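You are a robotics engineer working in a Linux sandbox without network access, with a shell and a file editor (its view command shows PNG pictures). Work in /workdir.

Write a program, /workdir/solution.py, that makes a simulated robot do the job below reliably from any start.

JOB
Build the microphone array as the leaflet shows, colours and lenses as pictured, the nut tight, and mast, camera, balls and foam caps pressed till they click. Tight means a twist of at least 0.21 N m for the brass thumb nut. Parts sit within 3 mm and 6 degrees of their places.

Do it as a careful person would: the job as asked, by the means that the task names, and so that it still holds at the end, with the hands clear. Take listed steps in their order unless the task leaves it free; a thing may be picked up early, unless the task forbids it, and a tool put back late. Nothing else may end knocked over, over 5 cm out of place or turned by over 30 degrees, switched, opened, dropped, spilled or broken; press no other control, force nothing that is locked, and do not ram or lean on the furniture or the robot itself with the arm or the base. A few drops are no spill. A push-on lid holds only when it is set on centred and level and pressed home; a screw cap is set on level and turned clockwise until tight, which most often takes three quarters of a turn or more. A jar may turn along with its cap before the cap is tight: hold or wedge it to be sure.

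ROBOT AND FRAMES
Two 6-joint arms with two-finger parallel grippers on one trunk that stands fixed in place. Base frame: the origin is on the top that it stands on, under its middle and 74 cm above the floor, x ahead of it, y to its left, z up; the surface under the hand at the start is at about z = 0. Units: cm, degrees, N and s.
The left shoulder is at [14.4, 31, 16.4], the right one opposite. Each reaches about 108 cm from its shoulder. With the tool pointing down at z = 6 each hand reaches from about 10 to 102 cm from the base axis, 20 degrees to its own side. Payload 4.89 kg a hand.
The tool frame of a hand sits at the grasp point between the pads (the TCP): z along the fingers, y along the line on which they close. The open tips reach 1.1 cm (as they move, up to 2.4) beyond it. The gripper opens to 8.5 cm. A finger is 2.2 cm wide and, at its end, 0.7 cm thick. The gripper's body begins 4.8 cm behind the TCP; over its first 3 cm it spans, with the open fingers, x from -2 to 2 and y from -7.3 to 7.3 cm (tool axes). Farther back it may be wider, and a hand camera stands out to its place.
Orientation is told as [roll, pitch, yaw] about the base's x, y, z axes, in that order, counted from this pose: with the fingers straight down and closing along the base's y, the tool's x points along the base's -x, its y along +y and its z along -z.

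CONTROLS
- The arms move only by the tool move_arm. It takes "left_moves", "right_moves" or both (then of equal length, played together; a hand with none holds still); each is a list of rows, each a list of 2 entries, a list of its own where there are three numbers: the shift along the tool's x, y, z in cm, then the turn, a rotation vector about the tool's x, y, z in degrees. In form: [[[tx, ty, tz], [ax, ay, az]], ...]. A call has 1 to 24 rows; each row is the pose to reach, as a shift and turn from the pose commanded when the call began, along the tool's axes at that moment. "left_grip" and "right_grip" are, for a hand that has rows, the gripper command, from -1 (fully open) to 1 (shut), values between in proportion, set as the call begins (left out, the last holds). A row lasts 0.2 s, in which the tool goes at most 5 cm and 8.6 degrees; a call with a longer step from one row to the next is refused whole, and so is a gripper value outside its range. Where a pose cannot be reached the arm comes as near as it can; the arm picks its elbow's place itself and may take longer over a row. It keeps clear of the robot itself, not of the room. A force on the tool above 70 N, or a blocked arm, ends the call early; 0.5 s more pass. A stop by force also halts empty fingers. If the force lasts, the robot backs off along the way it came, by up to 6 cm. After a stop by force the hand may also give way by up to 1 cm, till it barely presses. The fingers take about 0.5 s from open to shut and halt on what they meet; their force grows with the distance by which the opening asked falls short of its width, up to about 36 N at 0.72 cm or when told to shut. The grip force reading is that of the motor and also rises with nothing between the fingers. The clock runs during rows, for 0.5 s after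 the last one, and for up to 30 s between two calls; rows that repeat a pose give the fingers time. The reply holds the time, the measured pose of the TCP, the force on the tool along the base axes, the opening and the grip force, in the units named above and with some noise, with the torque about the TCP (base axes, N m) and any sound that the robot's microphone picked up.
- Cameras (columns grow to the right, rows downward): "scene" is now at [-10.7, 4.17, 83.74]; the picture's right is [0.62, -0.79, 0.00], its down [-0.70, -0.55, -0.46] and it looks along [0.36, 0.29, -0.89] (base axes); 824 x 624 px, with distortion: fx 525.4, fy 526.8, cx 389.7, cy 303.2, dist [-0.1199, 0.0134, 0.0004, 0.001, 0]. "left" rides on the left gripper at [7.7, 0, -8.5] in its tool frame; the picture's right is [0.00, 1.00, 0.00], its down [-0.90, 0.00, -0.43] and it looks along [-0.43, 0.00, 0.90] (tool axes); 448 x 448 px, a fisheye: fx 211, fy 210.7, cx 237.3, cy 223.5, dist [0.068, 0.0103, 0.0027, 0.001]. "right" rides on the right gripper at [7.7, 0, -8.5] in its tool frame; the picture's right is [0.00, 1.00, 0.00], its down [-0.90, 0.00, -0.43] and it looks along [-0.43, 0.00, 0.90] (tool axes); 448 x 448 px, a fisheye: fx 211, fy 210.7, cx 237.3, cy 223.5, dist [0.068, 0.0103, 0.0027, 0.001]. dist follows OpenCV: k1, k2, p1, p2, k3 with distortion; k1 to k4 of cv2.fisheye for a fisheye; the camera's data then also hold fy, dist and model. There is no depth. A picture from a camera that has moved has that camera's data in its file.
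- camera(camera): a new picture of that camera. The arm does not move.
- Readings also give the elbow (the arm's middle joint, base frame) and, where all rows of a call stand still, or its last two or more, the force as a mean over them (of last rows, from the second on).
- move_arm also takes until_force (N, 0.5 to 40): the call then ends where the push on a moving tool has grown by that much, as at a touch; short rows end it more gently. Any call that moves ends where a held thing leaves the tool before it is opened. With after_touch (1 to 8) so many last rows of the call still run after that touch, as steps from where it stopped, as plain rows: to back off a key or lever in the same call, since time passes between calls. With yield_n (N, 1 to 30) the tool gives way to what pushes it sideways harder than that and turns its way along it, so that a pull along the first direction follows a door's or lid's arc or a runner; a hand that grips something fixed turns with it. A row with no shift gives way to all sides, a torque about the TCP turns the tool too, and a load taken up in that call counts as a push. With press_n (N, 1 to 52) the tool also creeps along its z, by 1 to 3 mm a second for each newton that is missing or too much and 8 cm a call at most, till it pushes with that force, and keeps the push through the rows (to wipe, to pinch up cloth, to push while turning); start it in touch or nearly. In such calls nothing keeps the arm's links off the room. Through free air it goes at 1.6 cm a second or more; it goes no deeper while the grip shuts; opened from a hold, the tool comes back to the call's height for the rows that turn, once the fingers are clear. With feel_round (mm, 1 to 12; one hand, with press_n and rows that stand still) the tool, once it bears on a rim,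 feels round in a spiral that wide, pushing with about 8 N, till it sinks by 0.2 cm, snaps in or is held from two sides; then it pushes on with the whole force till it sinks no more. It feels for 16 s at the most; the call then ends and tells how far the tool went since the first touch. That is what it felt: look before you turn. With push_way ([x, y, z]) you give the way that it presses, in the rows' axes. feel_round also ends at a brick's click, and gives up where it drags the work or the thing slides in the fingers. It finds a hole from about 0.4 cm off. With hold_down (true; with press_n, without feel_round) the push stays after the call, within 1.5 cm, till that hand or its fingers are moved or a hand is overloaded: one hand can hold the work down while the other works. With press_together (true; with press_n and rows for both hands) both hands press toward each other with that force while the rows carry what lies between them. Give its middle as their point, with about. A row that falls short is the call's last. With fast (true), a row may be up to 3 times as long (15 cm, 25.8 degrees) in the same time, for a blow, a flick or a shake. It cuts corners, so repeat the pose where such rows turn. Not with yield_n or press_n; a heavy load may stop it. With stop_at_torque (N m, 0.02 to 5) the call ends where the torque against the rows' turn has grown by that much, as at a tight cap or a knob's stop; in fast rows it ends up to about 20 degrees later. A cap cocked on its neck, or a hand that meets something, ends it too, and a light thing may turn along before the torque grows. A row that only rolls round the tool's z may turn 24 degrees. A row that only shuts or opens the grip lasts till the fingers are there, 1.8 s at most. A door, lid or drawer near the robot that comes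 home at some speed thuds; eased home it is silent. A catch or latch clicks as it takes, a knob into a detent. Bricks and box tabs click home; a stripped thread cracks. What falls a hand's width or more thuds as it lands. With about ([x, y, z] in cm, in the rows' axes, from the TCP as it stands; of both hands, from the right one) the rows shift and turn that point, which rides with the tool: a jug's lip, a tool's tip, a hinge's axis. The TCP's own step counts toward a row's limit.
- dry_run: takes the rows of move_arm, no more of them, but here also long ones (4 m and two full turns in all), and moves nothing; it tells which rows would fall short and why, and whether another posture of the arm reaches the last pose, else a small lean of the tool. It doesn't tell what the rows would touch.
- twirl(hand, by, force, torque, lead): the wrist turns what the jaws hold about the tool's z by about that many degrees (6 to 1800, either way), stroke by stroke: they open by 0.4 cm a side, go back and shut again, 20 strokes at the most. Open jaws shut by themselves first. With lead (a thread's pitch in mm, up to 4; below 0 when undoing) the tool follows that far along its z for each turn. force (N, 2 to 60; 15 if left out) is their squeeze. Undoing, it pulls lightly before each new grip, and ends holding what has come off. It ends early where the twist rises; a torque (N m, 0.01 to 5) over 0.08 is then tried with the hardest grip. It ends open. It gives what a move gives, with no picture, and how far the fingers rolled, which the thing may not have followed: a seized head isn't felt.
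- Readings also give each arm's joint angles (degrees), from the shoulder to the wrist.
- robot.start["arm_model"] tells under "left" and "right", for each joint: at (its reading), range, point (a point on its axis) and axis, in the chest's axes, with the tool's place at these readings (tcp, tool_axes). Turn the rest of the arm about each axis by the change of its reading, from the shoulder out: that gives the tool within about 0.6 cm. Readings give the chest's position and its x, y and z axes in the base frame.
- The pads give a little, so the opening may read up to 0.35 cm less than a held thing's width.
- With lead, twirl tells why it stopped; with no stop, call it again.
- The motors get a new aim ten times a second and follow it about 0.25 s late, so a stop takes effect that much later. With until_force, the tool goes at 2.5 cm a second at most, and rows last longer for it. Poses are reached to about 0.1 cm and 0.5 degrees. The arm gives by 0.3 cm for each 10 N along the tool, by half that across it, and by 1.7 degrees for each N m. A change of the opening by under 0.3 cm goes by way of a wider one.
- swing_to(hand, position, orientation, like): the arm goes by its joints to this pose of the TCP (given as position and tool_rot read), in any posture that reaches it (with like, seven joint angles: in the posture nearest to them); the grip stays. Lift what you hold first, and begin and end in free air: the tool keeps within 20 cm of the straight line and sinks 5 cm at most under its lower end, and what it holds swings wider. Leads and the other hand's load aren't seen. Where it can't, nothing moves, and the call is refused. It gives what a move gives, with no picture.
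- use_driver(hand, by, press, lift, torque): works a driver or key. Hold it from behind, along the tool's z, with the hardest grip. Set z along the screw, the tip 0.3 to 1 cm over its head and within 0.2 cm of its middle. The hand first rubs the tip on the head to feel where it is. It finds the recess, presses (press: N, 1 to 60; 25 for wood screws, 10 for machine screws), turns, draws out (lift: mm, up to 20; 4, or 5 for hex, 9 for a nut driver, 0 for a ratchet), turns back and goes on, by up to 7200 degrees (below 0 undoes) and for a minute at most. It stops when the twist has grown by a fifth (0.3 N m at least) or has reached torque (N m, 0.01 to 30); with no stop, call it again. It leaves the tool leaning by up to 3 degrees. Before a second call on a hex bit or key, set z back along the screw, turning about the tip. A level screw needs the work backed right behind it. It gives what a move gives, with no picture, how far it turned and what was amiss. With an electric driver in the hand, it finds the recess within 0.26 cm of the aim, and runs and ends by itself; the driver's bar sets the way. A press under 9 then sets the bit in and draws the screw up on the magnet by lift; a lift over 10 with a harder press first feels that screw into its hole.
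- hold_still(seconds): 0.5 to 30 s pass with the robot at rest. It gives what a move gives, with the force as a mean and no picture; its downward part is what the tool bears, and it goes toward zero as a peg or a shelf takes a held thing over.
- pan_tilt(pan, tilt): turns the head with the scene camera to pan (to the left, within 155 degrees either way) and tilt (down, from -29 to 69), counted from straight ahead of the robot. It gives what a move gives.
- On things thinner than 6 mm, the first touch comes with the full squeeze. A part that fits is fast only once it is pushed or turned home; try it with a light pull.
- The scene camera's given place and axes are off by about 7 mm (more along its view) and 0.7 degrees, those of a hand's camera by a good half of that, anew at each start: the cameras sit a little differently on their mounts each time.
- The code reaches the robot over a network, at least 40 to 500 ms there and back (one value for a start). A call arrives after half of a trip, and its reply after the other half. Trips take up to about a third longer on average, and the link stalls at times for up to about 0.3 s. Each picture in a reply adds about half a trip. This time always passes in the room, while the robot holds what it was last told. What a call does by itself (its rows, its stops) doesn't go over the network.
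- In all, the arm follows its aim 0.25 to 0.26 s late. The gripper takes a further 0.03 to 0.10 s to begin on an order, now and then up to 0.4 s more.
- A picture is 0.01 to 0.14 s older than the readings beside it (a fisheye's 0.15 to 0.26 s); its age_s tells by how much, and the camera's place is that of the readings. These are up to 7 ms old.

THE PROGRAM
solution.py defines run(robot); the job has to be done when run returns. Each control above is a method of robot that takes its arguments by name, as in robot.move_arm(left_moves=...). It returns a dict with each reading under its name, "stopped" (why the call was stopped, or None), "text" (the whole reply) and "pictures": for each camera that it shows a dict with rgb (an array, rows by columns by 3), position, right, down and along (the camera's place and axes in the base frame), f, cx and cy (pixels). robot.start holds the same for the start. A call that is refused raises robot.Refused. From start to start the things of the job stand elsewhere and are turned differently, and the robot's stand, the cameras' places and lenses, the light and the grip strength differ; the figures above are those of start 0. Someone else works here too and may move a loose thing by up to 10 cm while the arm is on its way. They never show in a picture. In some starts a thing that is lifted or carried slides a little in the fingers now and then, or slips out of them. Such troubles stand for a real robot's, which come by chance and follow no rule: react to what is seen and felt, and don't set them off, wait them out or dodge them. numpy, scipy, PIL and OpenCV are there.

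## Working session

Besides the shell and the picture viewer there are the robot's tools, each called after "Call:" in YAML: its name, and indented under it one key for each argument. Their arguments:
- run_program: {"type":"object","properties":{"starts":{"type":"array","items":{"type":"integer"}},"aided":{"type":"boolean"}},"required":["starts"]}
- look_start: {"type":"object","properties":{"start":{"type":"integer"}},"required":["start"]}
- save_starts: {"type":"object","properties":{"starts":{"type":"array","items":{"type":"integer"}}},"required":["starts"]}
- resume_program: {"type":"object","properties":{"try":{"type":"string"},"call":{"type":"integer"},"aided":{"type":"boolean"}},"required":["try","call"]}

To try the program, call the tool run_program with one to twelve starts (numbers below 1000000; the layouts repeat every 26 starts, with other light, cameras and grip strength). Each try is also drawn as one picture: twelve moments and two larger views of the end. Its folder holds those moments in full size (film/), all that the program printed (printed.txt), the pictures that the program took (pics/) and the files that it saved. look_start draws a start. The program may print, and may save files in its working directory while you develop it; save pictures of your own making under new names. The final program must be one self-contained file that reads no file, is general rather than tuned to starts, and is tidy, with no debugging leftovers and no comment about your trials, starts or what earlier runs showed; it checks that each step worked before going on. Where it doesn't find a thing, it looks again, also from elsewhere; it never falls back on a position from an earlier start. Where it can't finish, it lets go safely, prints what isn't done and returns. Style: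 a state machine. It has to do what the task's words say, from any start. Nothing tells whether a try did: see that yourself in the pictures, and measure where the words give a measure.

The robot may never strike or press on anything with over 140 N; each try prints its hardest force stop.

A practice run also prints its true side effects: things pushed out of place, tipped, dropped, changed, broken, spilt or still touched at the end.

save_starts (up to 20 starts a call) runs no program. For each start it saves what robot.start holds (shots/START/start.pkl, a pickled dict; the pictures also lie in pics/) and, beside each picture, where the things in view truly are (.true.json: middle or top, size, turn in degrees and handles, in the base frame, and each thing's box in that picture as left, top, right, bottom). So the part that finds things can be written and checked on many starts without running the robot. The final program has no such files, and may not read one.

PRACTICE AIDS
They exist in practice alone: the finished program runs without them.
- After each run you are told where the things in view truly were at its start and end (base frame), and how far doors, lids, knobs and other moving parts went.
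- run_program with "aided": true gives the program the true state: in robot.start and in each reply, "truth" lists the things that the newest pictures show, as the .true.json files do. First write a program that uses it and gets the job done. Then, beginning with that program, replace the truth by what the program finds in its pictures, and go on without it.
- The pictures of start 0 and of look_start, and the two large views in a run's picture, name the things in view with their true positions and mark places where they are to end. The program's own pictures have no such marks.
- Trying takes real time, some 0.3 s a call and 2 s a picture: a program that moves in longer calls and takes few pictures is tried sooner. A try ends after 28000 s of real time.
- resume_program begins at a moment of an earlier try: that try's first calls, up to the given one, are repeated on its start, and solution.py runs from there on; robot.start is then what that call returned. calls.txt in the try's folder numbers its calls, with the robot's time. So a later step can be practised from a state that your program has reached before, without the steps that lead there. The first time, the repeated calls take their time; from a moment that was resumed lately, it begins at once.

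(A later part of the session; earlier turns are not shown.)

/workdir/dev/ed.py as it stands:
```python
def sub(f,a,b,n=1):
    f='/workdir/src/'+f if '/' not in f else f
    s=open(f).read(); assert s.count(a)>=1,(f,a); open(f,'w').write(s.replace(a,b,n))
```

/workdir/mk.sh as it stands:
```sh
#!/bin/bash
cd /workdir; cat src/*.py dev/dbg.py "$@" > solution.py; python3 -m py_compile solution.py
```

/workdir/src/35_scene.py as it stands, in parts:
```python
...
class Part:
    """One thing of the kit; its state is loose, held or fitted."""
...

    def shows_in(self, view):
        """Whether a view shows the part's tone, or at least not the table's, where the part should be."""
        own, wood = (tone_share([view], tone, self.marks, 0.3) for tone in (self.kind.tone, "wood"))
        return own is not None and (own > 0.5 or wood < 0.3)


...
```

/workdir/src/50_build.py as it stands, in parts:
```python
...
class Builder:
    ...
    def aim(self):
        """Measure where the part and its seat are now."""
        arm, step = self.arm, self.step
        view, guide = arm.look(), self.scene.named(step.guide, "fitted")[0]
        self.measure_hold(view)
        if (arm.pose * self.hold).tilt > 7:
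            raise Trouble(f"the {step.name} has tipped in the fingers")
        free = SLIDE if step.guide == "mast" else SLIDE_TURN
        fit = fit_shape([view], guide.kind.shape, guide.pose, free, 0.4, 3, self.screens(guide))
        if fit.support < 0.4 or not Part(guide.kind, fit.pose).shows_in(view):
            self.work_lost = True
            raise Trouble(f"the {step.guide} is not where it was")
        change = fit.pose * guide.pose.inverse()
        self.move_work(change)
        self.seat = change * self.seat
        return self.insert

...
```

```bash
cd /workdir && cat dev/ed.py && python3 - <<'E'
from dev.ed import sub
sub('''    def shows_in(self, view):''','''    def shows_in(self, view, most_wood=0.3):''')
sub('''(own > 0.5 or wood < 0.3)''','''(own > 0.5 or wood < most_wood)''')
sub('''Part(guide.kind, fit.pose).shows_in(view):''','''Part(guide.kind, fit.pose).shows_in(view, 0.6):''')
E
grep -n "shows_in" src/*.py; cat dev/sim.py | head -120
```

```text
def sub(f,a,b,n=1):
    f='/workdir/src/'+f if '/' not in f else f
    s=open(f).read(); assert s.count(a)>=1,(f,a); open(f,'w').write(s.replace(a,b,n))
src/35_scene.py:94:    def shows_in(self, view):
src/50_build.py:326:        if fit.support < 0.52 - 0.17 * seen.likeness(view) or not seen.shows_in(view):
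src/50_build.py:459:        if fit.support < 0.4 or not Part(guide.kind, fit.pose).shows_in(view):
from dev.use import *
import dev.use as U, io, contextlib
S=pickle.load(open('dev/scenes.pkl','rb'))
class Robot:
    class Refused(Exception): pass
    def __init__(s):
        s.P={'left':pointing_down([39.9,51,33.8]),'right':pointing_down([38.4,6,31.7])}; s.w={'left':8.5,'right':8.5}; s.n=0; s.rows=0; s.log=[]
        s.start={**s.rep(),'arm_model':{'left':{'point':[[6,42,0]]},'right':{'point':[[6,-42,0]]}},'chest position':[0,0,16.4]}
    def rep(s,text='',stopped=None):
        r={'text':text,'stopped':stopped}; s.n+=1
        for h,P in s.P.items():
            r[h+'_position']=P.p.copy(); r[h+'_tool_rot']=Rotation.from_matrix(P.R@DOWN).as_euler('xyz',degrees=True); r[h+'_grip_width']=s.w[h]; r[h+'_contact_force']=[0,0,0]; r[h+'_moment']=[0,0,0]; r[h+'_finger_force']=30
        return r
    def move_arm(s,**k):
        h='left' if 'left_moves' in k else 'right'; rows=np.array(k[h+'_moves']); s.rows+=len(rows)
        d=np.diff(np.r_[np.zeros((1,2,3)),rows],axis=0); assert len(rows)<=24 and np.linalg.norm(d[:,0],axis=1).max()<5 and np.linalg.norm(d[:,1],axis=1).max()<8.6,d
        s.P[h]=s.P[h]*Pose().nudged(rows[-1].ravel())
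        if h+'_grip' in k: s.w[h]=s.b.grip.width if k[h+'_grip']>0.99 else (1-k[h+'_grip'])*4.25
        if 'until_force' in k and s.b.hold is not None:
            z=(s.P[h]*s.b.hold).p[2]-s.b.seat.p[2]
            if z<0: s.P[h]=s.P[h].shifted(-z*UP); return s.rep('heard: snap','touch')
        return s.rep()
    def dry_run(s,**k): s.n+=1; return {'text':'every row'}
    def hold_still(s,**k): return s.rep()
    def twirl(s,**k): return {**s.rep('','torque asked'),'fingers rolled':2160}
U.fit_shape=lambda v,sh,pose,*a,**k: Fit(pose,1,100)
U.tone_share=lambda *a,**k:1.0
U.face_forward=lambda v,p:p
U.calibrate=lambda v,m:(m,0.01)
class FV:
    eye=np.array([0,0,30.])
    def remount(s,m): pass
U.Arm.look=lambda s:FV()
def job(n,verbose=False,edit=None):
    r=Robot(); b=r.b=Builder(r); sc=b.scene; t=time.time(); out=[]
    def leaf(v): sc.leaflet=[Block(Pose(p,R),h,rr) for p,R,h,rr in S[n][1]]; return True
    def chart(v): sc.free_table=S[n][2 if sc.parts else 3]
    def review(v,*a,**k):
        if not sc.parts:
            sc.parts=[Part(KIT[k],Pose(p,R)) for k,p,R in S[n][0]]; sc.place_rack()
            if edit: edit(sc)
    sc.find_leaflet,sc.chart_table,sc.review=leaf,chart,review
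    tk=b.take
    def take():
        lean=round(180-b.grip.tool.tilt)
        if lean or b.relay or b.grip.cost>2.5: out.append('%s%s l%d c%.1f%s'%(b.step.name[:5],b.arm.side[0].upper(),lean,b.grip.cost,' RELAY'*b.relay))
        return tk()
    b.take=take
    sd=b.set_down
    def set_down():
        if b.relay: out.append('set %s'%b.seat.p[:2].round())
        return sd()
    b.set_down=set_down
    f=io.StringIO()
    with contextlib.redirect_stdout(f): b.run()
    print(n,'%.0fs'%(time.time()-t),r.n,'calls',r.rows,'rows',b.station.p[:2].round(),'edge',round(sc.aside[0].pose.p[1]+40),' | '.join(out),f.getvalue()[:300].replace('\n','; '),flush=True)
if __name__=='__main__':
    import multiprocessing as mp
    mp.Pool(2).map(job,[int(a) for a in sys.argv[1:]] or range(26),1)Traceback (most recent call last):
  File "<stdin>", line 2, in <module>
TypeError: sub() missing 1 required positional argument: 'b'
```

```bash
cd /workdir && python3 - <<'E'
from dev.ed import sub
sub('35_scene.py','''    def shows_in(self, view):''','''    def shows_in(self, view, most_wood=0.3):''')
sub('35_scene.py','''(own > 0.5 or wood < 0.3)''','''(own > 0.5 or wood < most_wood)''')
sub('50_build.py','''Part(guide.kind, fit.pose).shows_in(view):''','''Part(guide.kind, fit.pose).shows_in(view, 0.6):''')
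E
grep -n "shows_in" src/*.py; ./mk.sh; OMP_NUM_THREADS=1 timeout 300 python3 -m dev.sim 16 8
```

```text
src/35_scene.py:94:    def shows_in(self, view, most_wood=0.3):
src/50_build.py:326:        if fit.support < 0.52 - 0.17 * seen.likeness(view) or not seen.shows_in(view):
src/50_build.py:459:        if fit.support < 0.4 or not Part(guide.kind, fit.pose).shows_in(view, 0.6):
16 50s 379 calls 2439 rows [56. -3.] edge -34 crossL l10 c2.0 | capR l10 c1.2 
8 68s 389 calls 2388 rows [47.  0.] edge -30 crossL l10 c3.5 RELAY | set [18. 86.] | capR l10 c1.0 
```

Call:
run_program:
  starts: [42,34,59,66,58,61,62,70,46,47]
  aided: true

```text
start 42: the program ran to its end; ended at 1171 s after 689 calls; force stops 0; side effects: none; picture: runs/036_start42/film.png
truly, at the start (base frame, cm): array base middle [25.7, 42.0, 3.4], turned -96.0 degrees; white cross middle [26.7, 60.1, 0.4], turned 0.0 degrees; rubber mount middle [24.8, 28.0, 0.9], turned -91.0 degrees; red pencil microphone middle [32.5, 17.5, 3.7], turned -85.0 degrees; rubber mount middle [13.6, 21.1, 0.9], turned -51.0 degrees; yellow pencil microphone middle [31.7, 27.8, 3.7], turned -85.0 degrees; rubber mount middle [26.0, 22.9, 0.9], turned -88.0 degrees; green pencil microphone middle [33.0, 12.3, 3.7], turned -85.0 degrees; rubber mount middle [24.9, 6.4, 0.9], turned -71.0 degrees; blue pencil microphone middle [32.1, 22.7, 3.7], turned -85.0 degrees; square mast middle [11.8, 73.0, 5.3], turned -95.0 degrees; brass thumb nut middle [37.9, 73.8, 0.8], turned -98.0 degrees; stereo camera middle [29.3, 73.2, 1.7], turned -63.0 degrees; round foam cap middle [20.1, 26.1, 1.9], turned -96.0 degrees; round foam cap middle [8.4, 31.9, 1.9], turned -75.0 degrees; round foam cap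 middle [21.7, 13.6, 1.9], turned -117.0 degrees
truly, at the end (base frame, cm): array base middle [55.8, -3.6, 3.4], turned -89.0 degrees; white cross middle [55.8, -3.6, 10.1], turned -90.0 degrees; rubber mount middle [62.3, -10.2, 10.6], turned -150.0 degrees; red pencil microphone middle [49.1, 2.9, 11.8], turned -83.0 degrees; rubber mount middle [49.2, -10.2, 10.6], turned 14.0 degrees; yellow pencil microphone middle [49.2, -10.2, 11.8], turned 96.0 degrees; rubber mount middle [62.3, 3.0, 10.6], turned -39.0 degrees; green pencil microphone middle [62.3, -10.2, 11.8], turned -84.0 degrees; rubber mount middle [49.1, 2.9, 10.6], turned -40.0 degrees; blue pencil microphone middle [62.3, 3.0, 11.8], turned -112.0 degrees; square mast middle [55.8, -3.6, 6.5], turned 90.0 degrees; brass thumb nut middle [55.8, -3.6, 11.3], turned 152.0 degrees; stereo camera middle [50.3, -3.7, 3.4], turned -90.0 degrees; round foam cap middle [62.3, -10.2, 14.8], turned -139.0 degrees; round foam cap middle [62.3, 3.0, 14.8], turned -150.0 degrees; round foam cap middle [49.2, -10.2, 14.8], turned 34.0 degrees
sight: the camera is not where it was

start 34: the program ran to its end; ended at 1328 s after 749 calls; force stops 0; side effects: none; picture: runs/036_start34/film.png
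truly, at the start (base frame, cm): array base middle [24.1, 39.3, 3.4], turned -78.0 degrees; white cross middle [21.0, 59.6, 0.4], turned 9.0 degrees; rubber mount middle [26.7, 26.4, 0.9], turned -90.0 degrees; red pencil microphone middle [35.4, 14.4, 3.7], turned -123.0 degrees; rubber mount middle [24.9, 19.6, 0.9], turned -95.0 degrees; yellow pencil microphone middle [41.0, 23.1, 3.7], turned -123.0 degrees; rubber mount middle [13.7, 17.0, 0.9], turned -124.0 degrees; green pencil microphone middle [32.6, 10.0, 3.7], turned -123.0 degrees; rubber mount middle [26.1, 6.2, 0.9], turned -93.0 degrees; blue pencil microphone middle [38.2, 18.8, 3.7], turned -123.0 degrees; square mast middle [18.3, 72.7, 5.3], turned -116.0 degrees; brass thumb nut middle [23.8, 78.1, 0.8], turned -84.0 degrees; stereo camera middle [36.0, 78.8, 1.7], turned -65.0 degrees; round foam cap middle [8.8, 31.2, 1.9], turned -123.0 degrees; round foam cap middle [7.8, 22.6, 1.9], turned -124.0 degrees; round foam cap middle [19.0, 21.8, 1.9], turned -89.0 degrees
truly, at the end (base frame, cm): array base middle [45.6, -1.3, 3.4], turned -90.0 degrees; white cross middle [45.6, -1.2, 10.1], turned -90.0 degrees; rubber mount middle [39.0, 5.4, 10.6], turned -74.0 degrees; red pencil microphone middle [39.0, 5.4, 11.8], turned -92.0 degrees; rubber mount middle [39.0, -7.9, 10.6], turned -89.0 degrees; yellow pencil microphone middle [39.1, -7.8, 11.8], turned 87.0 degrees; rubber mount middle [52.2, -7.8, 10.6], turned -1.0 degrees; green pencil microphone middle [52.2, -7.7, 11.8], turned -137.0 degrees; rubber mount middle [52.1, 5.4, 10.6], turned -50.0 degrees; blue pencil microphone middle [52.1, 5.4, 11.8], turned -138.0 degrees; square mast middle [45.6, -1.3, 6.5], turned 90.0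 degrees; brass thumb nut middle [45.6, -1.3, 11.3], turned 146.0 degrees; stereo camera middle [40.1, -1.3, 3.4], turned -89.0 degrees; round foam cap middle [52.1, 5.4, 14.8], turned -167.0 degrees; round foam cap middle [52.2, -7.7, 14.8], turned 22.0 degrees; round foam cap middle [39.0, 5.4, 14.8], turned -74.0 degrees
take: the fingers did not get hold of the base
insert: the ball stopped -0.32 cm over its seat

start 59: the program ran to its end; ended at 1431 s after 769 calls; force stops 0; side effects: none; picture: runs/036_start59/film.png
truly, at the start (base frame, cm): array base middle [24.4, 39.4, 3.4], turned -99.0 degrees; white cross middle [21.9, 58.9, 0.4], turned 0.0 degrees; rubber mount middle [26.3, 25.3, 0.9], turned -90.0 degrees; red pencil microphone middle [31.9, 12.2, 3.7], turned -93.0 degrees; rubber mount middle [24.7, 20.2, 0.9], turned -88.0 degrees; yellow pencil microphone middle [32.4, 22.6, 3.7], turned -93.0 degrees; rubber mount middle [25.5, 14.9, 0.9], turned -93.0 degrees; green pencil microphone middle [31.7, 7.0, 3.7], turned -93.0 degrees; rubber mount middle [12.7, 12.4, 0.9], turned -70.0 degrees; blue pencil microphone middle [32.2, 17.4, 3.7], turned -93.0 degrees; square mast middle [12.9, 74.5, 5.3], turned -84.0 degrees; brass thumb nut middle [22.8, 73.6, 0.8], turned -107.0 degrees; stereo camera middle [38.2, 71.6, 1.7], turned -128.0 degrees; round foam cap middle [19.7, 26.4, 1.9], turned -67.0 degrees; round foam cap middle [19.7, 19.8, 1.9], turned -72.0 degrees; round foam cap middle [17.7, 14.8, 1.9], turned -94.0 degrees
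truly, at the end (base frame, cm): array base middle [46.6, -3.8, 3.4], turned -90.0 degrees; white cross middle [46.5, -3.8, 10.1], turned -90.0 degrees; rubber mount middle [39.9, -10.3, 10.6], turned -20.0 degrees; red pencil microphone middle [39.9, 2.9, 11.8], turned -94.0 degrees; rubber mount middle [53.0, -10.4, 10.6], turned -89.0 degrees; yellow pencil microphone middle [39.8, -10.4, 11.8], turned 84.0 degrees; rubber mount middle [53.1, 2.8, 10.6], turned -48.0 degrees; green pencil microphone middle [53.0, -10.4, 11.8], turned -93.0 degrees; rubber mount middle [39.9, 2.9, 10.6], turned -120.0 degrees; blue pencil microphone middle [53.1, 2.8, 11.8], turned -124.0 degrees; square mast middle [46.6, -3.8, 6.5], turned 180.0 degrees; brass thumb nut middle [46.6, -3.8, 11.3], turned 117.0 degrees; stereo camera middle [41.1, -3.7, 3.4], turned -90.0 degrees; round foam cap middle [39.9, 2.9, 14.8], turned -68.0 degrees; round foam cap middle [53.1, 2.8, 14.8], turned -26.0 degrees; round foam cap middle [53.0, -10.4, 14.8], turned -108.0 degrees
insert: the ball stopped -0.05 cm over its seat
insert: the ball stopped -0.45 cm over its seat
sight: things near the mount have moved

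start 66: the program ran to its end; ended at 683 s after 502 calls; force stops 0; side effects: none; picture: runs/036_start66/film.png
truly, at the start (base frame, cm): array base middle [27.9, 40.0, 3.4], turned -66.0 degrees; white cross middle [19.7, 60.0, 0.4], turned -1.0 degrees; rubber mount middle [23.9, 25.6, 0.9], turned -95.0 degrees; red pencil microphone middle [33.3, 13.7, 3.7], turned -84.0 degrees; rubber mount middle [24.3, 18.9, 0.9], turned -96.0 degrees; yellow pencil microphone middle [32.3, 24.0, 3.7], turned -84.0 degrees; rubber mount middle [25.9, 14.0, 0.9], turned -80.0 degrees; green pencil microphone middle [33.8, 8.5, 3.7], turned -84.0 degrees; rubber mount middle [25.7, 7.6, 0.9], turned -94.0 degrees; blue pencil microphone middle [32.8, 18.8, 3.7], turned -84.0 degrees; square mast middle [16.7, 72.8, 5.3], turned -75.0 degrees; brass thumb nut middle [27.7, 77.2, 0.8], turned -98.0 degrees; stereo camera middle [35.0, 67.4, 1.7], turned -120.0 degrees; round foam cap middle [10.2, 30.7, 1.9], turned -82.0 degrees; round foam cap middle [16.0, 21.5, 1.9], turned -101.0 degrees; round foam cap middle [14.5, 14.9, 1.9], turned -66.0 degrees
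truly, at the end (base frame, cm): array base middle [47.7, -4.6, 3.4], turned -91.0 degrees; white cross middle [44.1, 6.1, 3.4], turned -68.0 degrees; rubber mount middle [23.9, 25.6, 0.9], turned -95.0 degrees; red pencil microphone middle [33.3, 13.7, 3.7], turned -84.0 degrees; rubber mount middle [24.3, 18.9, 0.9], turned -96.0 degrees; yellow pencil microphone middle [32.3, 24.0, 3.7], turned -84.0 degrees; rubber mount middle [25.9, 14.0, 0.9], turned -80.0 degrees; green pencil microphone middle [33.7, 8.4, 3.7], turned -85.0 degrees; rubber mount middle [25.7, 7.6, 0.9], turned -94.0 degrees; blue pencil microphone middle [32.8, 18.8, 3.7], turned -84.0 degrees; square mast middle [47.7, -4.6, 6.5], turned 179.0 degrees; brass thumb nut middle [27.7, 77.2, 0.8], turned -98.0 degrees; stereo camera middle [42.2, -4.5, 3.4], turned -91.0 degrees; round foam cap middle [10.2, 30.7, 1.9], turned -82.0 degrees; round foam cap middle [16.0, 21.5, 1.9], turned -101.0 degrees; round foam cap middle [14.5, 14.9, 1.9], turned -66.0 degrees
insert: the ball stopped -0.01 cm over its seat
carry: the left arm stopped short: stopped in row 12 (left hand): the held thing left the tool; the commanded pose is now the measured one
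search: no cross can be found or reached
Not done: fitting the cross, fitting the nut, fitting the mount, fitting the mount, fitting the mount, fitting the mount, fitting the red microphone, fitting the yellow microphone, fitting the green microphone, fitting the blue microphone, fitting the cap, fitting the cap, fitting the cap, fitting the cap

start 58: the program ran to its end; ended at 1127 s after 689 calls; force stops 0; side effects: none; picture: runs/036_start58/film.png
truly, at the start (base frame, cm): array base middle [27.8, 40.5, 3.4], turned -90.0 degrees; white cross middle [23.5, 61.5, 0.4], turned 4.0 degrees; rubber mount middle [16.5, 31.9, 0.9], turned -70.0 degrees; red pencil microphone middle [32.7, 16.5, 3.7], turned -90.0 degrees; rubber mount middle [25.2, 28.6, 0.9], turned -94.0 degrees; yellow pencil microphone middle [32.7, 26.9, 3.7], turned -90.0 degrees; rubber mount middle [24.7, 22.0, 0.9], turned -106.0 degrees; green pencil microphone middle [32.7, 11.3, 3.7], turned -90.0 degrees; rubber mount middle [14.0, 14.4, 0.9], turned -95.0 degrees; blue pencil microphone middle [32.7, 21.7, 3.7], turned -90.0 degrees; square mast middle [11.1, 64.2, 5.3], turned -68.0 degrees; brass thumb nut middle [18.5, 75.0, 0.8], turned -113.0 degrees; stereo camera middle [44.6, 73.6, 1.7], turned -95.0 degrees; round foam cap middle [10.0, 30.7, 1.9], turned -84.0 degrees; round foam cap middle [16.0, 20.4, 1.9], turned -73.0 degrees; round foam cap middle [10.6, 25.4, 1.9], turned -62.0 degrees
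truly, at the end (base frame, cm): array base middle [46.9, -6.8, 3.4], turned -90.0 degrees; white cross middle [46.9, -6.7, 10.1], turned -90.0 degrees; rubber mount middle [40.2, -13.3, 10.6], turned 3.0 degrees; red pencil microphone middle [40.2, -0.1, 11.8], turned -90.0 degrees; rubber mount middle [53.4, -13.4, 10.6], turned -78.0 degrees; rubber mount middle [53.4, -0.1, 10.6], turned -60.0 degrees; green pencil microphone middle [53.4, -13.4, 11.8], turned -90.0 degrees; rubber mount middle [40.2, -0.1, 10.6], turned -61.0 degrees; square mast middle [46.9, -6.8, 6.5], turned -180.0 degrees; brass thumb nut middle [46.9, -6.8, 11.3], turned 93.0 degrees; stereo camera middle [41.4, -6.8, 3.4], turned -90.0 degrees; round foam cap middle [53.4, -0.2, 14.8], turned -129.0 degrees; round foam cap middle [40.2, -13.3, 14.8], turned 77.0 degrees; round foam cap middle [53.4, -13.4, 14.8], turned -153.0 degrees; round foam cap middle [40.2, -0.1, 14.8], turned -98.0 degrees; marker ball middle [52.9, -6.7, 7.4], turned 155.0 degrees
approach: there is no way to take the cap

start 61: the program ran to its end; ended at 1200 s after 661 calls; force stops 0; side effects: none; picture: runs/036_start61/film.png
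truly, at the start (base frame, cm): array base middle [25.9, 41.4, 3.4], turned -82.0 degrees; white cross middle [27.6, 60.1, 0.4], turned 0.0 degrees; rubber mount middle [13.6, 27.4, 0.9], turned -59.0 degrees; red pencil microphone middle [36.1, 17.2, 3.7], turned -81.0 degrees; rubber mount middle [26.4, 20.4, 0.9], turned -95.0 degrees; yellow pencil microphone middle [34.5, 27.5, 3.7], turned -81.0 degrees; rubber mount middle [25.5, 15.7, 0.9], turned -96.0 degrees; green pencil microphone middle [36.9, 12.1, 3.7], turned -81.0 degrees; rubber mount middle [28.3, 6.8, 0.9], turned -88.0 degrees; blue pencil microphone middle [35.3, 22.4, 3.7], turned -81.0 degrees; square mast middle [10.5, 60.0, 5.3], turned -121.0 degrees; brass thumb nut middle [22.9, 77.7, 0.8], turned -113.0 degrees; stereo camera middle [29.2, 75.7, 1.7], turned -88.0 degrees; round foam cap middle [22.9, 28.2, 1.9], turned -104.0 degrees; round foam cap middle [17.2, 21.4, 1.9], turned -116.0 degrees; round foam cap middle [5.9, 22.1, 1.9], turned -119.0 degrees
truly, at the end (base frame, cm): array base middle [47.3, -5.1, 3.4], turned -90.0 degrees; white cross middle [47.3, -5.1, 10.1], turned -91.0 degrees; rubber mount middle [40.6, -11.6, 10.6], turned 15.0 degrees; red pencil microphone middle [40.8, 1.5, 11.8], turned -98.0 degrees; rubber mount middle [54.0, 1.4, 10.6], turned -61.0 degrees; yellow pencil microphone middle [40.6, -11.6, 11.8], turned -26.0 degrees; rubber mount middle [53.8, -11.8, 10.6], turned -61.0 degrees; green pencil microphone middle [53.9, -11.8, 11.8], turned -98.0 degrees; rubber mount middle [40.8, 1.5, 10.6], turned -61.0 degrees; blue pencil microphone middle [54.0, 1.4, 11.8], turned -10.0 degrees; square mast middle [47.3, -5.1, 6.5], turned 89.0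 degrees; brass thumb nut middle [47.3, -5.1, 11.3], turned 108.0 degrees; stereo camera middle [41.8, -5.1, 3.4], turned -91.0 degrees; round foam cap middle [40.6, -11.6, 14.8], turned -59.0 degrees; round foam cap middle [54.0, 1.4, 14.8], turned -148.0 degrees; round foam cap middle [40.8, 1.5, 14.8], turned -75.0 degrees

start 62: the program ran to its end; ended at 1275 s after 664 calls; force stops 0; side effects: none; picture: runs/036_start62/film.png
truly, at the start (base frame, cm): array base middle [21.8, 40.0, 3.4], turned -82.0 degrees; white cross middle [28.8, 60.2, 0.4], turned 3.0 degrees; rubber mount middle [30.0, 27.4, 0.9], turned -63.0 degrees; red pencil microphone middle [37.3, 16.8, 3.7], turned -89.0 degrees; rubber mount middle [26.3, 19.7, 0.9], turned -76.0 degrees; yellow pencil microphone middle [37.2, 27.2, 3.7], turned -89.0 degrees; rubber mount middle [25.2, 14.1, 0.9], turned -74.0 degrees; green pencil microphone middle [37.3, 11.6, 3.7], turned -89.0 degrees; rubber mount middle [30.6, 14.1, 0.9], turned -121.0 degrees; blue pencil microphone middle [37.2, 22.0, 3.7], turned -89.0 degrees; square mast middle [13.3, 67.5, 5.3], turned -54.0 degrees; brass thumb nut middle [14.7, 72.6, 0.8], turned -68.0 degrees; stereo camera middle [26.2, 78.9, 1.7], turned -68.0 degrees; round foam cap middle [24.1, 26.0, 1.9], turned -88.0 degrees; round foam cap middle [11.2, 20.7, 1.9], turned -66.0 degrees; round foam cap middle [20.0, 20.2, 1.9], turned -108.0 degrees
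truly, at the end (base frame, cm): array base middle [47.5, -4.4, 3.4], turned -90.0 degrees; white cross middle [47.6, -4.5, 10.1], turned -90.0 degrees; rubber mount middle [40.9, 2.1, 10.6], turned -93.0 degrees; red pencil microphone middle [40.9, 2.1, 11.8], turned -91.0 degrees; rubber mount middle [54.2, 2.1, 10.6], turned 0.0 degrees; yellow pencil microphone middle [40.8, -11.0, 11.8], turned 90.0 degrees; rubber mount middle [54.1, -11.1, 10.6], turned 136.0 degrees; green pencil microphone middle [54.1, -11.1, 11.8], turned -90.0 degrees; rubber mount middle [40.9, -11.0, 10.6], turned -120.0 degrees; blue pencil microphone middle [54.2, 2.0, 11.8], turned -1.0 degrees; square mast middle [47.5, -4.4, 6.5], turned 180.0 degrees; brass thumb nut middle [47.5, -4.4, 11.3], turned 140.0 degrees; stereo camera middle [42.0, -4.5, 3.4], turned -90.0 degrees; round foam cap middle [54.1, -11.1, 14.8], turned 76.0 degrees; round foam cap middle [40.8, -11.0, 14.8], turned -22.0 degrees; round foam cap middle [54.2, 2.0, 14.8], turned -140.0 degrees

start 70: the program ran to its end; ended at 1149 s after 667 calls; force stops 0; side effects: none; picture: runs/036_start70/film.png
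truly, at the start (base frame, cm): array base middle [29.8, 40.6, 3.4], turned -79.0 degrees; white cross middle [22.4, 60.6, 0.4], turned 9.0 degrees; rubber mount middle [26.8, 28.5, 0.9], turned -81.0 degrees; red pencil microphone middle [33.0, 17.0, 3.7], turned -87.0 degrees; rubber mount middle [25.7, 19.1, 0.9], turned -82.0 degrees; yellow pencil microphone middle [32.5, 27.3, 3.7], turned -87.0 degrees; rubber mount middle [27.1, 13.8, 0.9], turned -100.0 degrees; green pencil microphone middle [33.3, 11.8, 3.7], turned -87.0 degrees; rubber mount middle [38.7, 19.4, 0.9], turned -84.0 degrees; blue pencil microphone middle [32.8, 22.1, 3.7], turned -87.0 degrees; square mast middle [5.5, 68.0, 5.3], turned -93.0 degrees; brass thumb nut middle [38.5, 71.8, 0.8], turned -125.0 degrees; stereo camera middle [30.2, 75.9, 1.7], turned -78.0 degrees; round foam cap middle [15.9, 36.1, 1.9], turned -119.0 degrees; round foam cap middle [17.9, 19.6, 1.9], turned -101.0 degrees; round foam cap middle [8.4, 14.4, 1.9], turned -121.0 degrees
truly, at the end (base frame, cm): array base middle [57.3, -1.3, 3.4], turned -90.0 degrees; white cross middle [57.3, -1.2, 10.1], turned -90.0 degrees; rubber mount middle [50.7, 5.4, 10.6], turned -121.0 degrees; red pencil microphone middle [50.7, 5.5, 11.8], turned -87.0 degrees; rubber mount middle [63.9, -7.9, 10.6], turned 87.0 degrees; yellow pencil microphone middle [50.7, -7.7, 11.8], turned 93.0 degrees; rubber mount middle [63.9, 5.3, 10.6], turned -57.0 degrees; green pencil microphone middle [63.9, -7.9, 11.8], turned -86.0 degrees; rubber mount middle [50.7, -7.7, 10.6], turned -92.0 degrees; blue pencil microphone middle [64.0, 5.3, 11.8], turned -117.0 degrees; square mast middle [57.3, -1.3, 6.5], turned 90.0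 degrees; brass thumb nut middle [57.3, -1.3, 11.3], turned 126.0 degrees; stereo camera middle [51.8, -1.2, 3.4], turned -90.0 degrees; round foam cap middle [64.0, 5.3, 14.8], turned -180.0 degrees; round foam cap middle [50.7, -7.7, 14.8], turned 47.0 degrees; round foam cap middle [63.9, -7.9, 14.8], turned 27.0 degrees
sight: the cap is not where it was

start 46: the program ran to its end; ended at 1388 s after 700 calls; force stops 0; side effects: none; picture: runs/036_start46/film.png
truly, at the start (base frame, cm): array base middle [26.1, 41.4, 3.4], turned -80.0 degrees; white cross middle [22.7, 61.5, 0.4], turned 0.0 degrees; rubber mount middle [26.2, 26.4, 0.9], turned -89.0 degrees; red pencil microphone middle [33.0, 15.7, 3.7], turned -95.0 degrees; rubber mount middle [24.7, 20.7, 0.9], turned -98.0 degrees; yellow pencil microphone middle [33.8, 26.1, 3.7], turned -95.0 degrees; rubber mount middle [13.8, 16.6, 0.9], turned -58.0 degrees; green pencil microphone middle [32.5, 10.6, 3.7], turned -95.0 degrees; rubber mount middle [25.7, 9.5, 0.9], turned -67.0 degrees; blue pencil microphone middle [33.4, 20.9, 3.7], turned -95.0 degrees; square mast middle [20.9, 78.7, 5.3], turned -81.0 degrees; brass thumb nut middle [27.3, 73.6, 0.8], turned -74.0 degrees; stereo camera middle [34.9, 68.7, 1.7], turned -81.0 degrees; round foam cap middle [19.3, 26.6, 1.9], turned -79.0 degrees; round foam cap middle [13.4, 22.8, 1.9], turned -111.0 degrees; round foam cap middle [5.1, 26.0, 1.9], turned -76.0 degrees
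truly, at the end (base frame, cm): array base middle [46.4, -2.9, 3.4], turned -90.0 degrees; white cross middle [46.4, -3.0, 10.1], turned -91.0 degrees; rubber mount middle [53.1, 3.6, 10.6], turned -47.0 degrees; red pencil microphone middle [39.9, 3.7, 11.8], turned -96.0 degrees; rubber mount middle [52.9, -9.6, 10.6], turned 23.0 degrees; yellow pencil microphone middle [39.7, -9.6, 11.8], turned 81.0 degrees; rubber mount middle [39.8, 3.7, 10.6], turned 141.0 degrees; green pencil microphone middle [53.0, -9.5, 11.8], turned -95.0 degrees; rubber mount middle [39.7, -9.6, 10.6], turned -68.0 degrees; blue pencil microphone middle [53.1, 3.5, 11.8], turned -121.0 degrees; square mast middle [46.4, -2.9, 6.5], turned 180.0 degrees; brass thumb nut middle [46.4, -2.9, 11.3], turned 163.0 degrees; stereo camera middle [40.9, -2.9, 3.4], turned -90.0 degrees; round foam cap middle [53.0, -9.5, 14.8], turned -132.0 degrees; round foam cap middle [53.1, 3.5, 14.8], turned -132.0 degrees; round foam cap middle [39.7, -9.6, 14.8], turned -46.0 degrees
sight: the mount is not where it was
carry: the right arm stopped short: stopped in row 18 (right hand): the held thing left the tool; the commanded pose is now the measured one

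start 47: the program ran to its end; ended at 1160 s after 705 calls; force stops 0; side effects: none; picture: runs/036_start47/film.png
truly, at the start (base frame, cm): array base middle [27.5, 41.2, 3.4], turned -93.0 degrees; white cross middle [28.8, 61.6, 0.4], turned -3.0 degrees; rubber mount middle [25.2, 28.9, 0.9], turned -73.0 degrees; red pencil microphone middle [36.6, 18.3, 3.7], turned -76.0 degrees; rubber mount middle [27.4, 20.5, 0.9], turned -74.0 degrees; yellow pencil microphone middle [34.0, 28.4, 3.7], turned -76.0 degrees; rubber mount middle [26.6, 13.4, 0.9], turned -109.0 degrees; green pencil microphone middle [37.9, 13.3, 3.7], turned -76.0 degrees; rubber mount middle [14.3, 15.5, 0.9], turned -99.0 degrees; blue pencil microphone middle [35.3, 23.3, 3.7], turned -76.0 degrees; brass thumb nut middle [16.3, 71.4, 0.8], turned -97.0 degrees; stereo camera middle [37.7, 77.2, 1.7], turned -81.0 degrees; round foam cap middle [10.9, 27.6, 1.9], turned -91.0 degrees; round foam cap middle [18.3, 23.3, 1.9], turned -119.0 degrees; round foam cap middle [19.8, 12.5, 1.9], turned -89.0 degrees; round foam cap middle [8.7, 11.9, 1.9], turned -107.0 degrees
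truly, at the end (base frame, cm): array base middle [56.6, -1.0, 3.4], turned -90.0 degrees; white cross middle [56.6, -1.0, 10.1], turned -90.0 degrees; rubber mount middle [50.1, 5.6, 10.6], turned -59.0 degrees; red pencil microphone middle [50.2, 5.6, 11.8], turned -91.0 degrees; rubber mount middle [50.1, -7.6, 10.6], turned -71.0 degrees; rubber mount middle [63.2, -7.6, 10.6], turned 9.0 degrees; green pencil microphone middle [63.2, -7.6, 11.8], turned 179.0 degrees; rubber mount middle [63.2, 5.5, 10.6], turned -56.0 degrees; blue pencil microphone middle [63.2, 5.5, 11.8], turned -106.0 degrees; square mast middle [56.6, -1.0, 6.5], turned 90.0 degrees; brass thumb nut middle [56.6, -1.0, 11.3], turned 124.0 degrees; stereo camera middle [51.1, -1.0, 3.4], turned -90.0 degrees; round foam cap middle [50.2, 5.6, 14.8], turned -121.0 degrees; round foam cap middle [50.1, -7.6, 14.8], turned -74.0 degrees; round foam cap middle [63.2, 5.5, 14.8], turned -105.0 degrees; round foam cap middle [63.2, -7.6, 14.8], turned 43.0 degrees
take: the fingers did not get hold of the base
```

```bash
cd /workdir; ./lg.sh 036_start66 420; echo; ./lg.sh 036_start34 300 8; echo;  ./lg.sh 036_start59 420 12; echo; ./lg.sh 036_start46 420 | grep -n "left the\|!!!"; ./lg.sh 036_start47 420 4
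```

```text
 GET_BEARINGS TAKE_STOCK cal , 0.008 cal  0.0077 .79 .28(d0.64 r3.9) .23(d0.94 r0.6) .24(d0.94 r0.4) .23(d0.99 r0.8) .22(d0.81 r3.3) .86 .72(d0.26 r4.0) .43(d0.96 r10.9) .49(d0.87 r15.7) .37(d0.80 r7.1) .45(d0.97 r5.0) .52(d0.98 r4.1) .82(d0.15 r10.1) .21(d0.36 r19.4) .54(d0.44 r13.5) .85 .67 .74 .84(d0.34 r0.0) .39 .41(d0.41 r0.0) .47(d0.35 r0.0) .33 .40(d0.58 r0.0) .36(d0.50 r0.0) .93 .95 .93 .93 .54 .52(d0.31 r0.0
#119 [base] right t147.5 w259 p17 |s .79 |t .57 SET_DOWN .74
#146 [camera] left t208.8 w345 p18 |s v29TB[0.07, 0.36, 0.0]t0 .73 |t .70 |a .70 .67 <feel_round> |r .73
#179 [ball] right t267.6 w433 p21 |s .96 |t .37 |a .45 .71 <feel_round> |r .94
#209 [ball] right t298.1 w486 p23 |s .93 |t .60 |a .76 .78 |r .64
#233 [ball] right t329.4 w536 p24 |s .90 |t .92 |a .58 .72 <feel_round> |a .52 .66 <feel_round> !!! Trouble('the ball stopped -0.01 cm over its seat') RECOVER SET_DOWN .67(d0.54 r0.0)
#272 [ball] right t386.5 w633 p27 |s .67 |t .89 |a .98 .71 |r .94
#294 [mast] left t414.9 w676 p29 |s .72 |t .74 |a .88 .74 |r .84
#321 [cross] left t451.8 w733 p30 lean10 RELAY |s .86 |t .80 SET_DOWN .85
#342 [cross] left t479.0 w773 p32 |s .77 |t .60 <left the tool> <thud> !!! Trouble('the left arm stopped short: stopped in row 12 (left hand): the held thing left the tool; the comm RECOVER SEARCH .34(d0.56 r1.5) .34(d0.56 r1.5) SEARCH
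#385 SEARCH .41(d0.64 r3.8) .41(d0.64 r3.8)
#442 SEARCH .38(d0.54 r1.6) .38(d0.54 r1.6)
#499 SEARCH FINISH  left t672.4 c499 w1044 p44

 GET_BEARINGS TAKE_STOCK cal  0.0099 cal , 0.012 .88 .19(d0.83 r3.7) .22(d0.59 r2.3) .23(d0.70 r3.5) .34(d0.54 r3.2) .22(d0.72 r2.4) .82 .67(d0.23 r7.7) .43(d0.62 r4.3) .53(d0.72 r12.1) .42(d0.21 r3.6) .62(d0.52 r0.1) .70(d0.14 r21.8) .17(d0.87 r17.6) .57(d0.19 r12.9) .39(d0.42 r2.5) .81 .68 .82 .88
#119 [base] right t163.2 w279 p17 |s .75 |t !!! Trouble('the fingers did not get hold of the base') RECOVER SEARCH .88 .30(d0.60 r1.0) .28(d0.31 r1.9) .30(d0.38 r0.7) .29(d0.82 r1.4) .31(d0.27 r2.2)
#141 [base] right t211.0 w336 p20 |s .77 |t .32 SET_DOWN .73
#169 [camera] left t269.3 w419 p22 |s .78 |t .45 |a .60 .43(d0.37 r0.2) <feel_round> |r v36TB[0.4, -0.1, 0.0]t0 .90(d0.40 r0.0)
#199 [ball] right t324.6 w505 p24 |s .99 |t .63 |a .67 .58(d0.30 r0.7) <feel_round> |r .96
#227 [ball] right t358.2 w559 p27 |s .92 |t .64 |a .44 .65 <feel_round> |r .71
#255 [ball] right t397.3 w616 p28 |s .89 |t .70 |a .52 .68 <feel_round> |a .57 .69 <feel_round> !!! Trouble('the ball stopped -0.32 cm over its seat') RECOVER SET_DOWN .65(d0.50 r0.0)
#299 [ball] right t460.5 w718 p31 |s .63 |t .43 |a .48 .73 <feel_round> |r .57

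 GET_BEARINGS TAKE_STOCK cal , 0.009 cal ), 0.01 .80 .29(d0.80 r0.6) .19(d0.24 r3.4) .19(d0.56 r2.6) .15(d0.59 r1.8) .23(d0.54 r2.5) .86 .69(d0.07 r5.1) .41(d0.78 r1.8) .53(d0.97 r8.0) .58(d0.98 r8.4) .40(d0.98 r15.8) .84(d0.13 r6.8) .50(d0.21 r10.6) .46(d0.62 r20.2) .22(d1.12 r38.1) .86 .76 .90(d0.31 r0.0) .88 .32 .38(d0.33 r0.0) .43(d0.27 r0.0) .49 .41 .33 .93 .94 .91 .92 .59 .58 .57 .60(d0.28 r0.0) .93 .90 .88 .91
#119 [base] right t173.2 w289 p18 |s .64 |t .54 SET_DOWN .66
#144 [camera] left t243.3 w381 p20 |s .68 |t .80 |a .78 .54 |r .81
#171 [ball] right t294.5 w455 p23 |s .93 |t .38 |a .41 .68 <feel_round> |r .90
#199 [ball] right t330.4 w512 p25 |s .91 |t .34 |a v39TB[0.01, 0.15, 0.11]t17 .62 .67 <feel_round> |a v40TB[0.06, 0.06, 0.12]t17 .45 .66 <feel_round> !!! Trouble('the ball stopped -0.05 cm over its seat') RECOVER SET_DOWN v41TB[0.21, 0.42, -0.05]t0 .62(d0.40 r0.0)
#237 [ball] right t399.3 w633 p28 |s .59 |t .49 |a .47 .71 <feel_round> |r .86
#261 [ball] right t434.9 w687 p32 |s .55 |t .48 |a .40 .73 <feel_round> |a .56 .70 <feel_round> !!! Trouble('the ball stopped -0.45 cm over its seat') RECOVER SET_DOWN .72(d0.62 r0.0)
#302 [ball] right t501.9 w794 p35 |s .61 |t .46 |a .51 .71 <feel_round> |r .82
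#325 [mast] left t539.3 w847 p37 |s .77(d0.06 r3.3) |t .68 |a v57TB[0.01, -0.02, -0.28]t0 .63 .82 <feel_round> |r .90
#352 [cross] left t581.7 w909 p38 lean10 RELAY |s .87 |t .82 SET_DOWN .84
#372 [cross] left t612.3 w950 p39 |s .77 |t .58 |a .79 .86 <feel_round> |r .85
#398 [nut] left t653.4 w1015 p40 |s .94 |t .71 |a v68TB[0.04, 0.03, -0.26]t0 .59(d0.27 r0.0) .77 |a v69TB[0.35, 0.03, 0.03]t0 .86(d0.33 r0.0) .71 <feel_round> tw720 tw720 tw720 tw11the twist at the wrist rose to the torque asked for |r .83

10:#330 [mount] right t724.3 w1090 p32 |s .29(d0.50 r0.0) !!! Trouble('the mount is not where it was') RECOVER SEARCH .94
21:#599 [cap] right t1198.2 w1857 p80 |s .83 |t .27 <left the tool> !!! Trouble('the right arm stopped short: stopped in row 18 (right hand): the held thing left the tool; the co RECOVER SEARCH .55(d0.57 r0.0) .60(d0.59 r15.2) .43(d0.65 r16.4) .64(d0.74 r16.2) .64(d0.84 r14.0) .56(d0.71 r27.6) .84(d0.75 r14.7) .84(d0.66 r15.2) .54(d0.53 r27.3) .55(d0.70 r12.4) .54(d0.65 r17.2) .41(d0.40 r14.7) .59(d0.44 r14.9)
 GET_BEARINGS TAKE_STOCK cal ]), 0.0 cal  0.0084 .82 .29(d0.95 r1.4) .31(d0.71 r3.2) .28(d0.88 r1.1) .25 .22(d0.79 r2.0) .89(d0.03 r2.6) .67(d0.11 r2.7) .46(d0.54 r4.7) .89(d0.16 r7.5) .30(d0.36 r7.0) .23(d0.70 r22.4) .51 .89 .61 .64(d0.28 r0.0) .82(d0.26 r0.0) .37(d0.35 r0.0) .33 .44 .37 .31 .46 .52 .92 .92 .87 .91 .57 .46(d0.62 r0.0) .52(d0.69 r0.0) .62 .89 .89 .93 .91 .70 .64 .64 .69 station [57. -1.  0.] lacking 
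#120 [base] right t148.4 w255 p16 |s .71 |t !!! Trouble('the fingers did not get hold of the base') RECOVER SEARCH .83 .22(d0.24 r3.2) .23(d0.26 r2.5) .27(d0.46 r1.1) .23(d0.48 r4.3) .32(d0.07 r3.4)
#141 [base] right t190.1 w308 p18 |s .69 |t .40 SET_DOWN v32TB[-0.33, -0.16, 0.07]t0 .67
#169 [camera] left t246.5 w388 p20 |s .76 |t .76 |a .78 .53 |r .83
```

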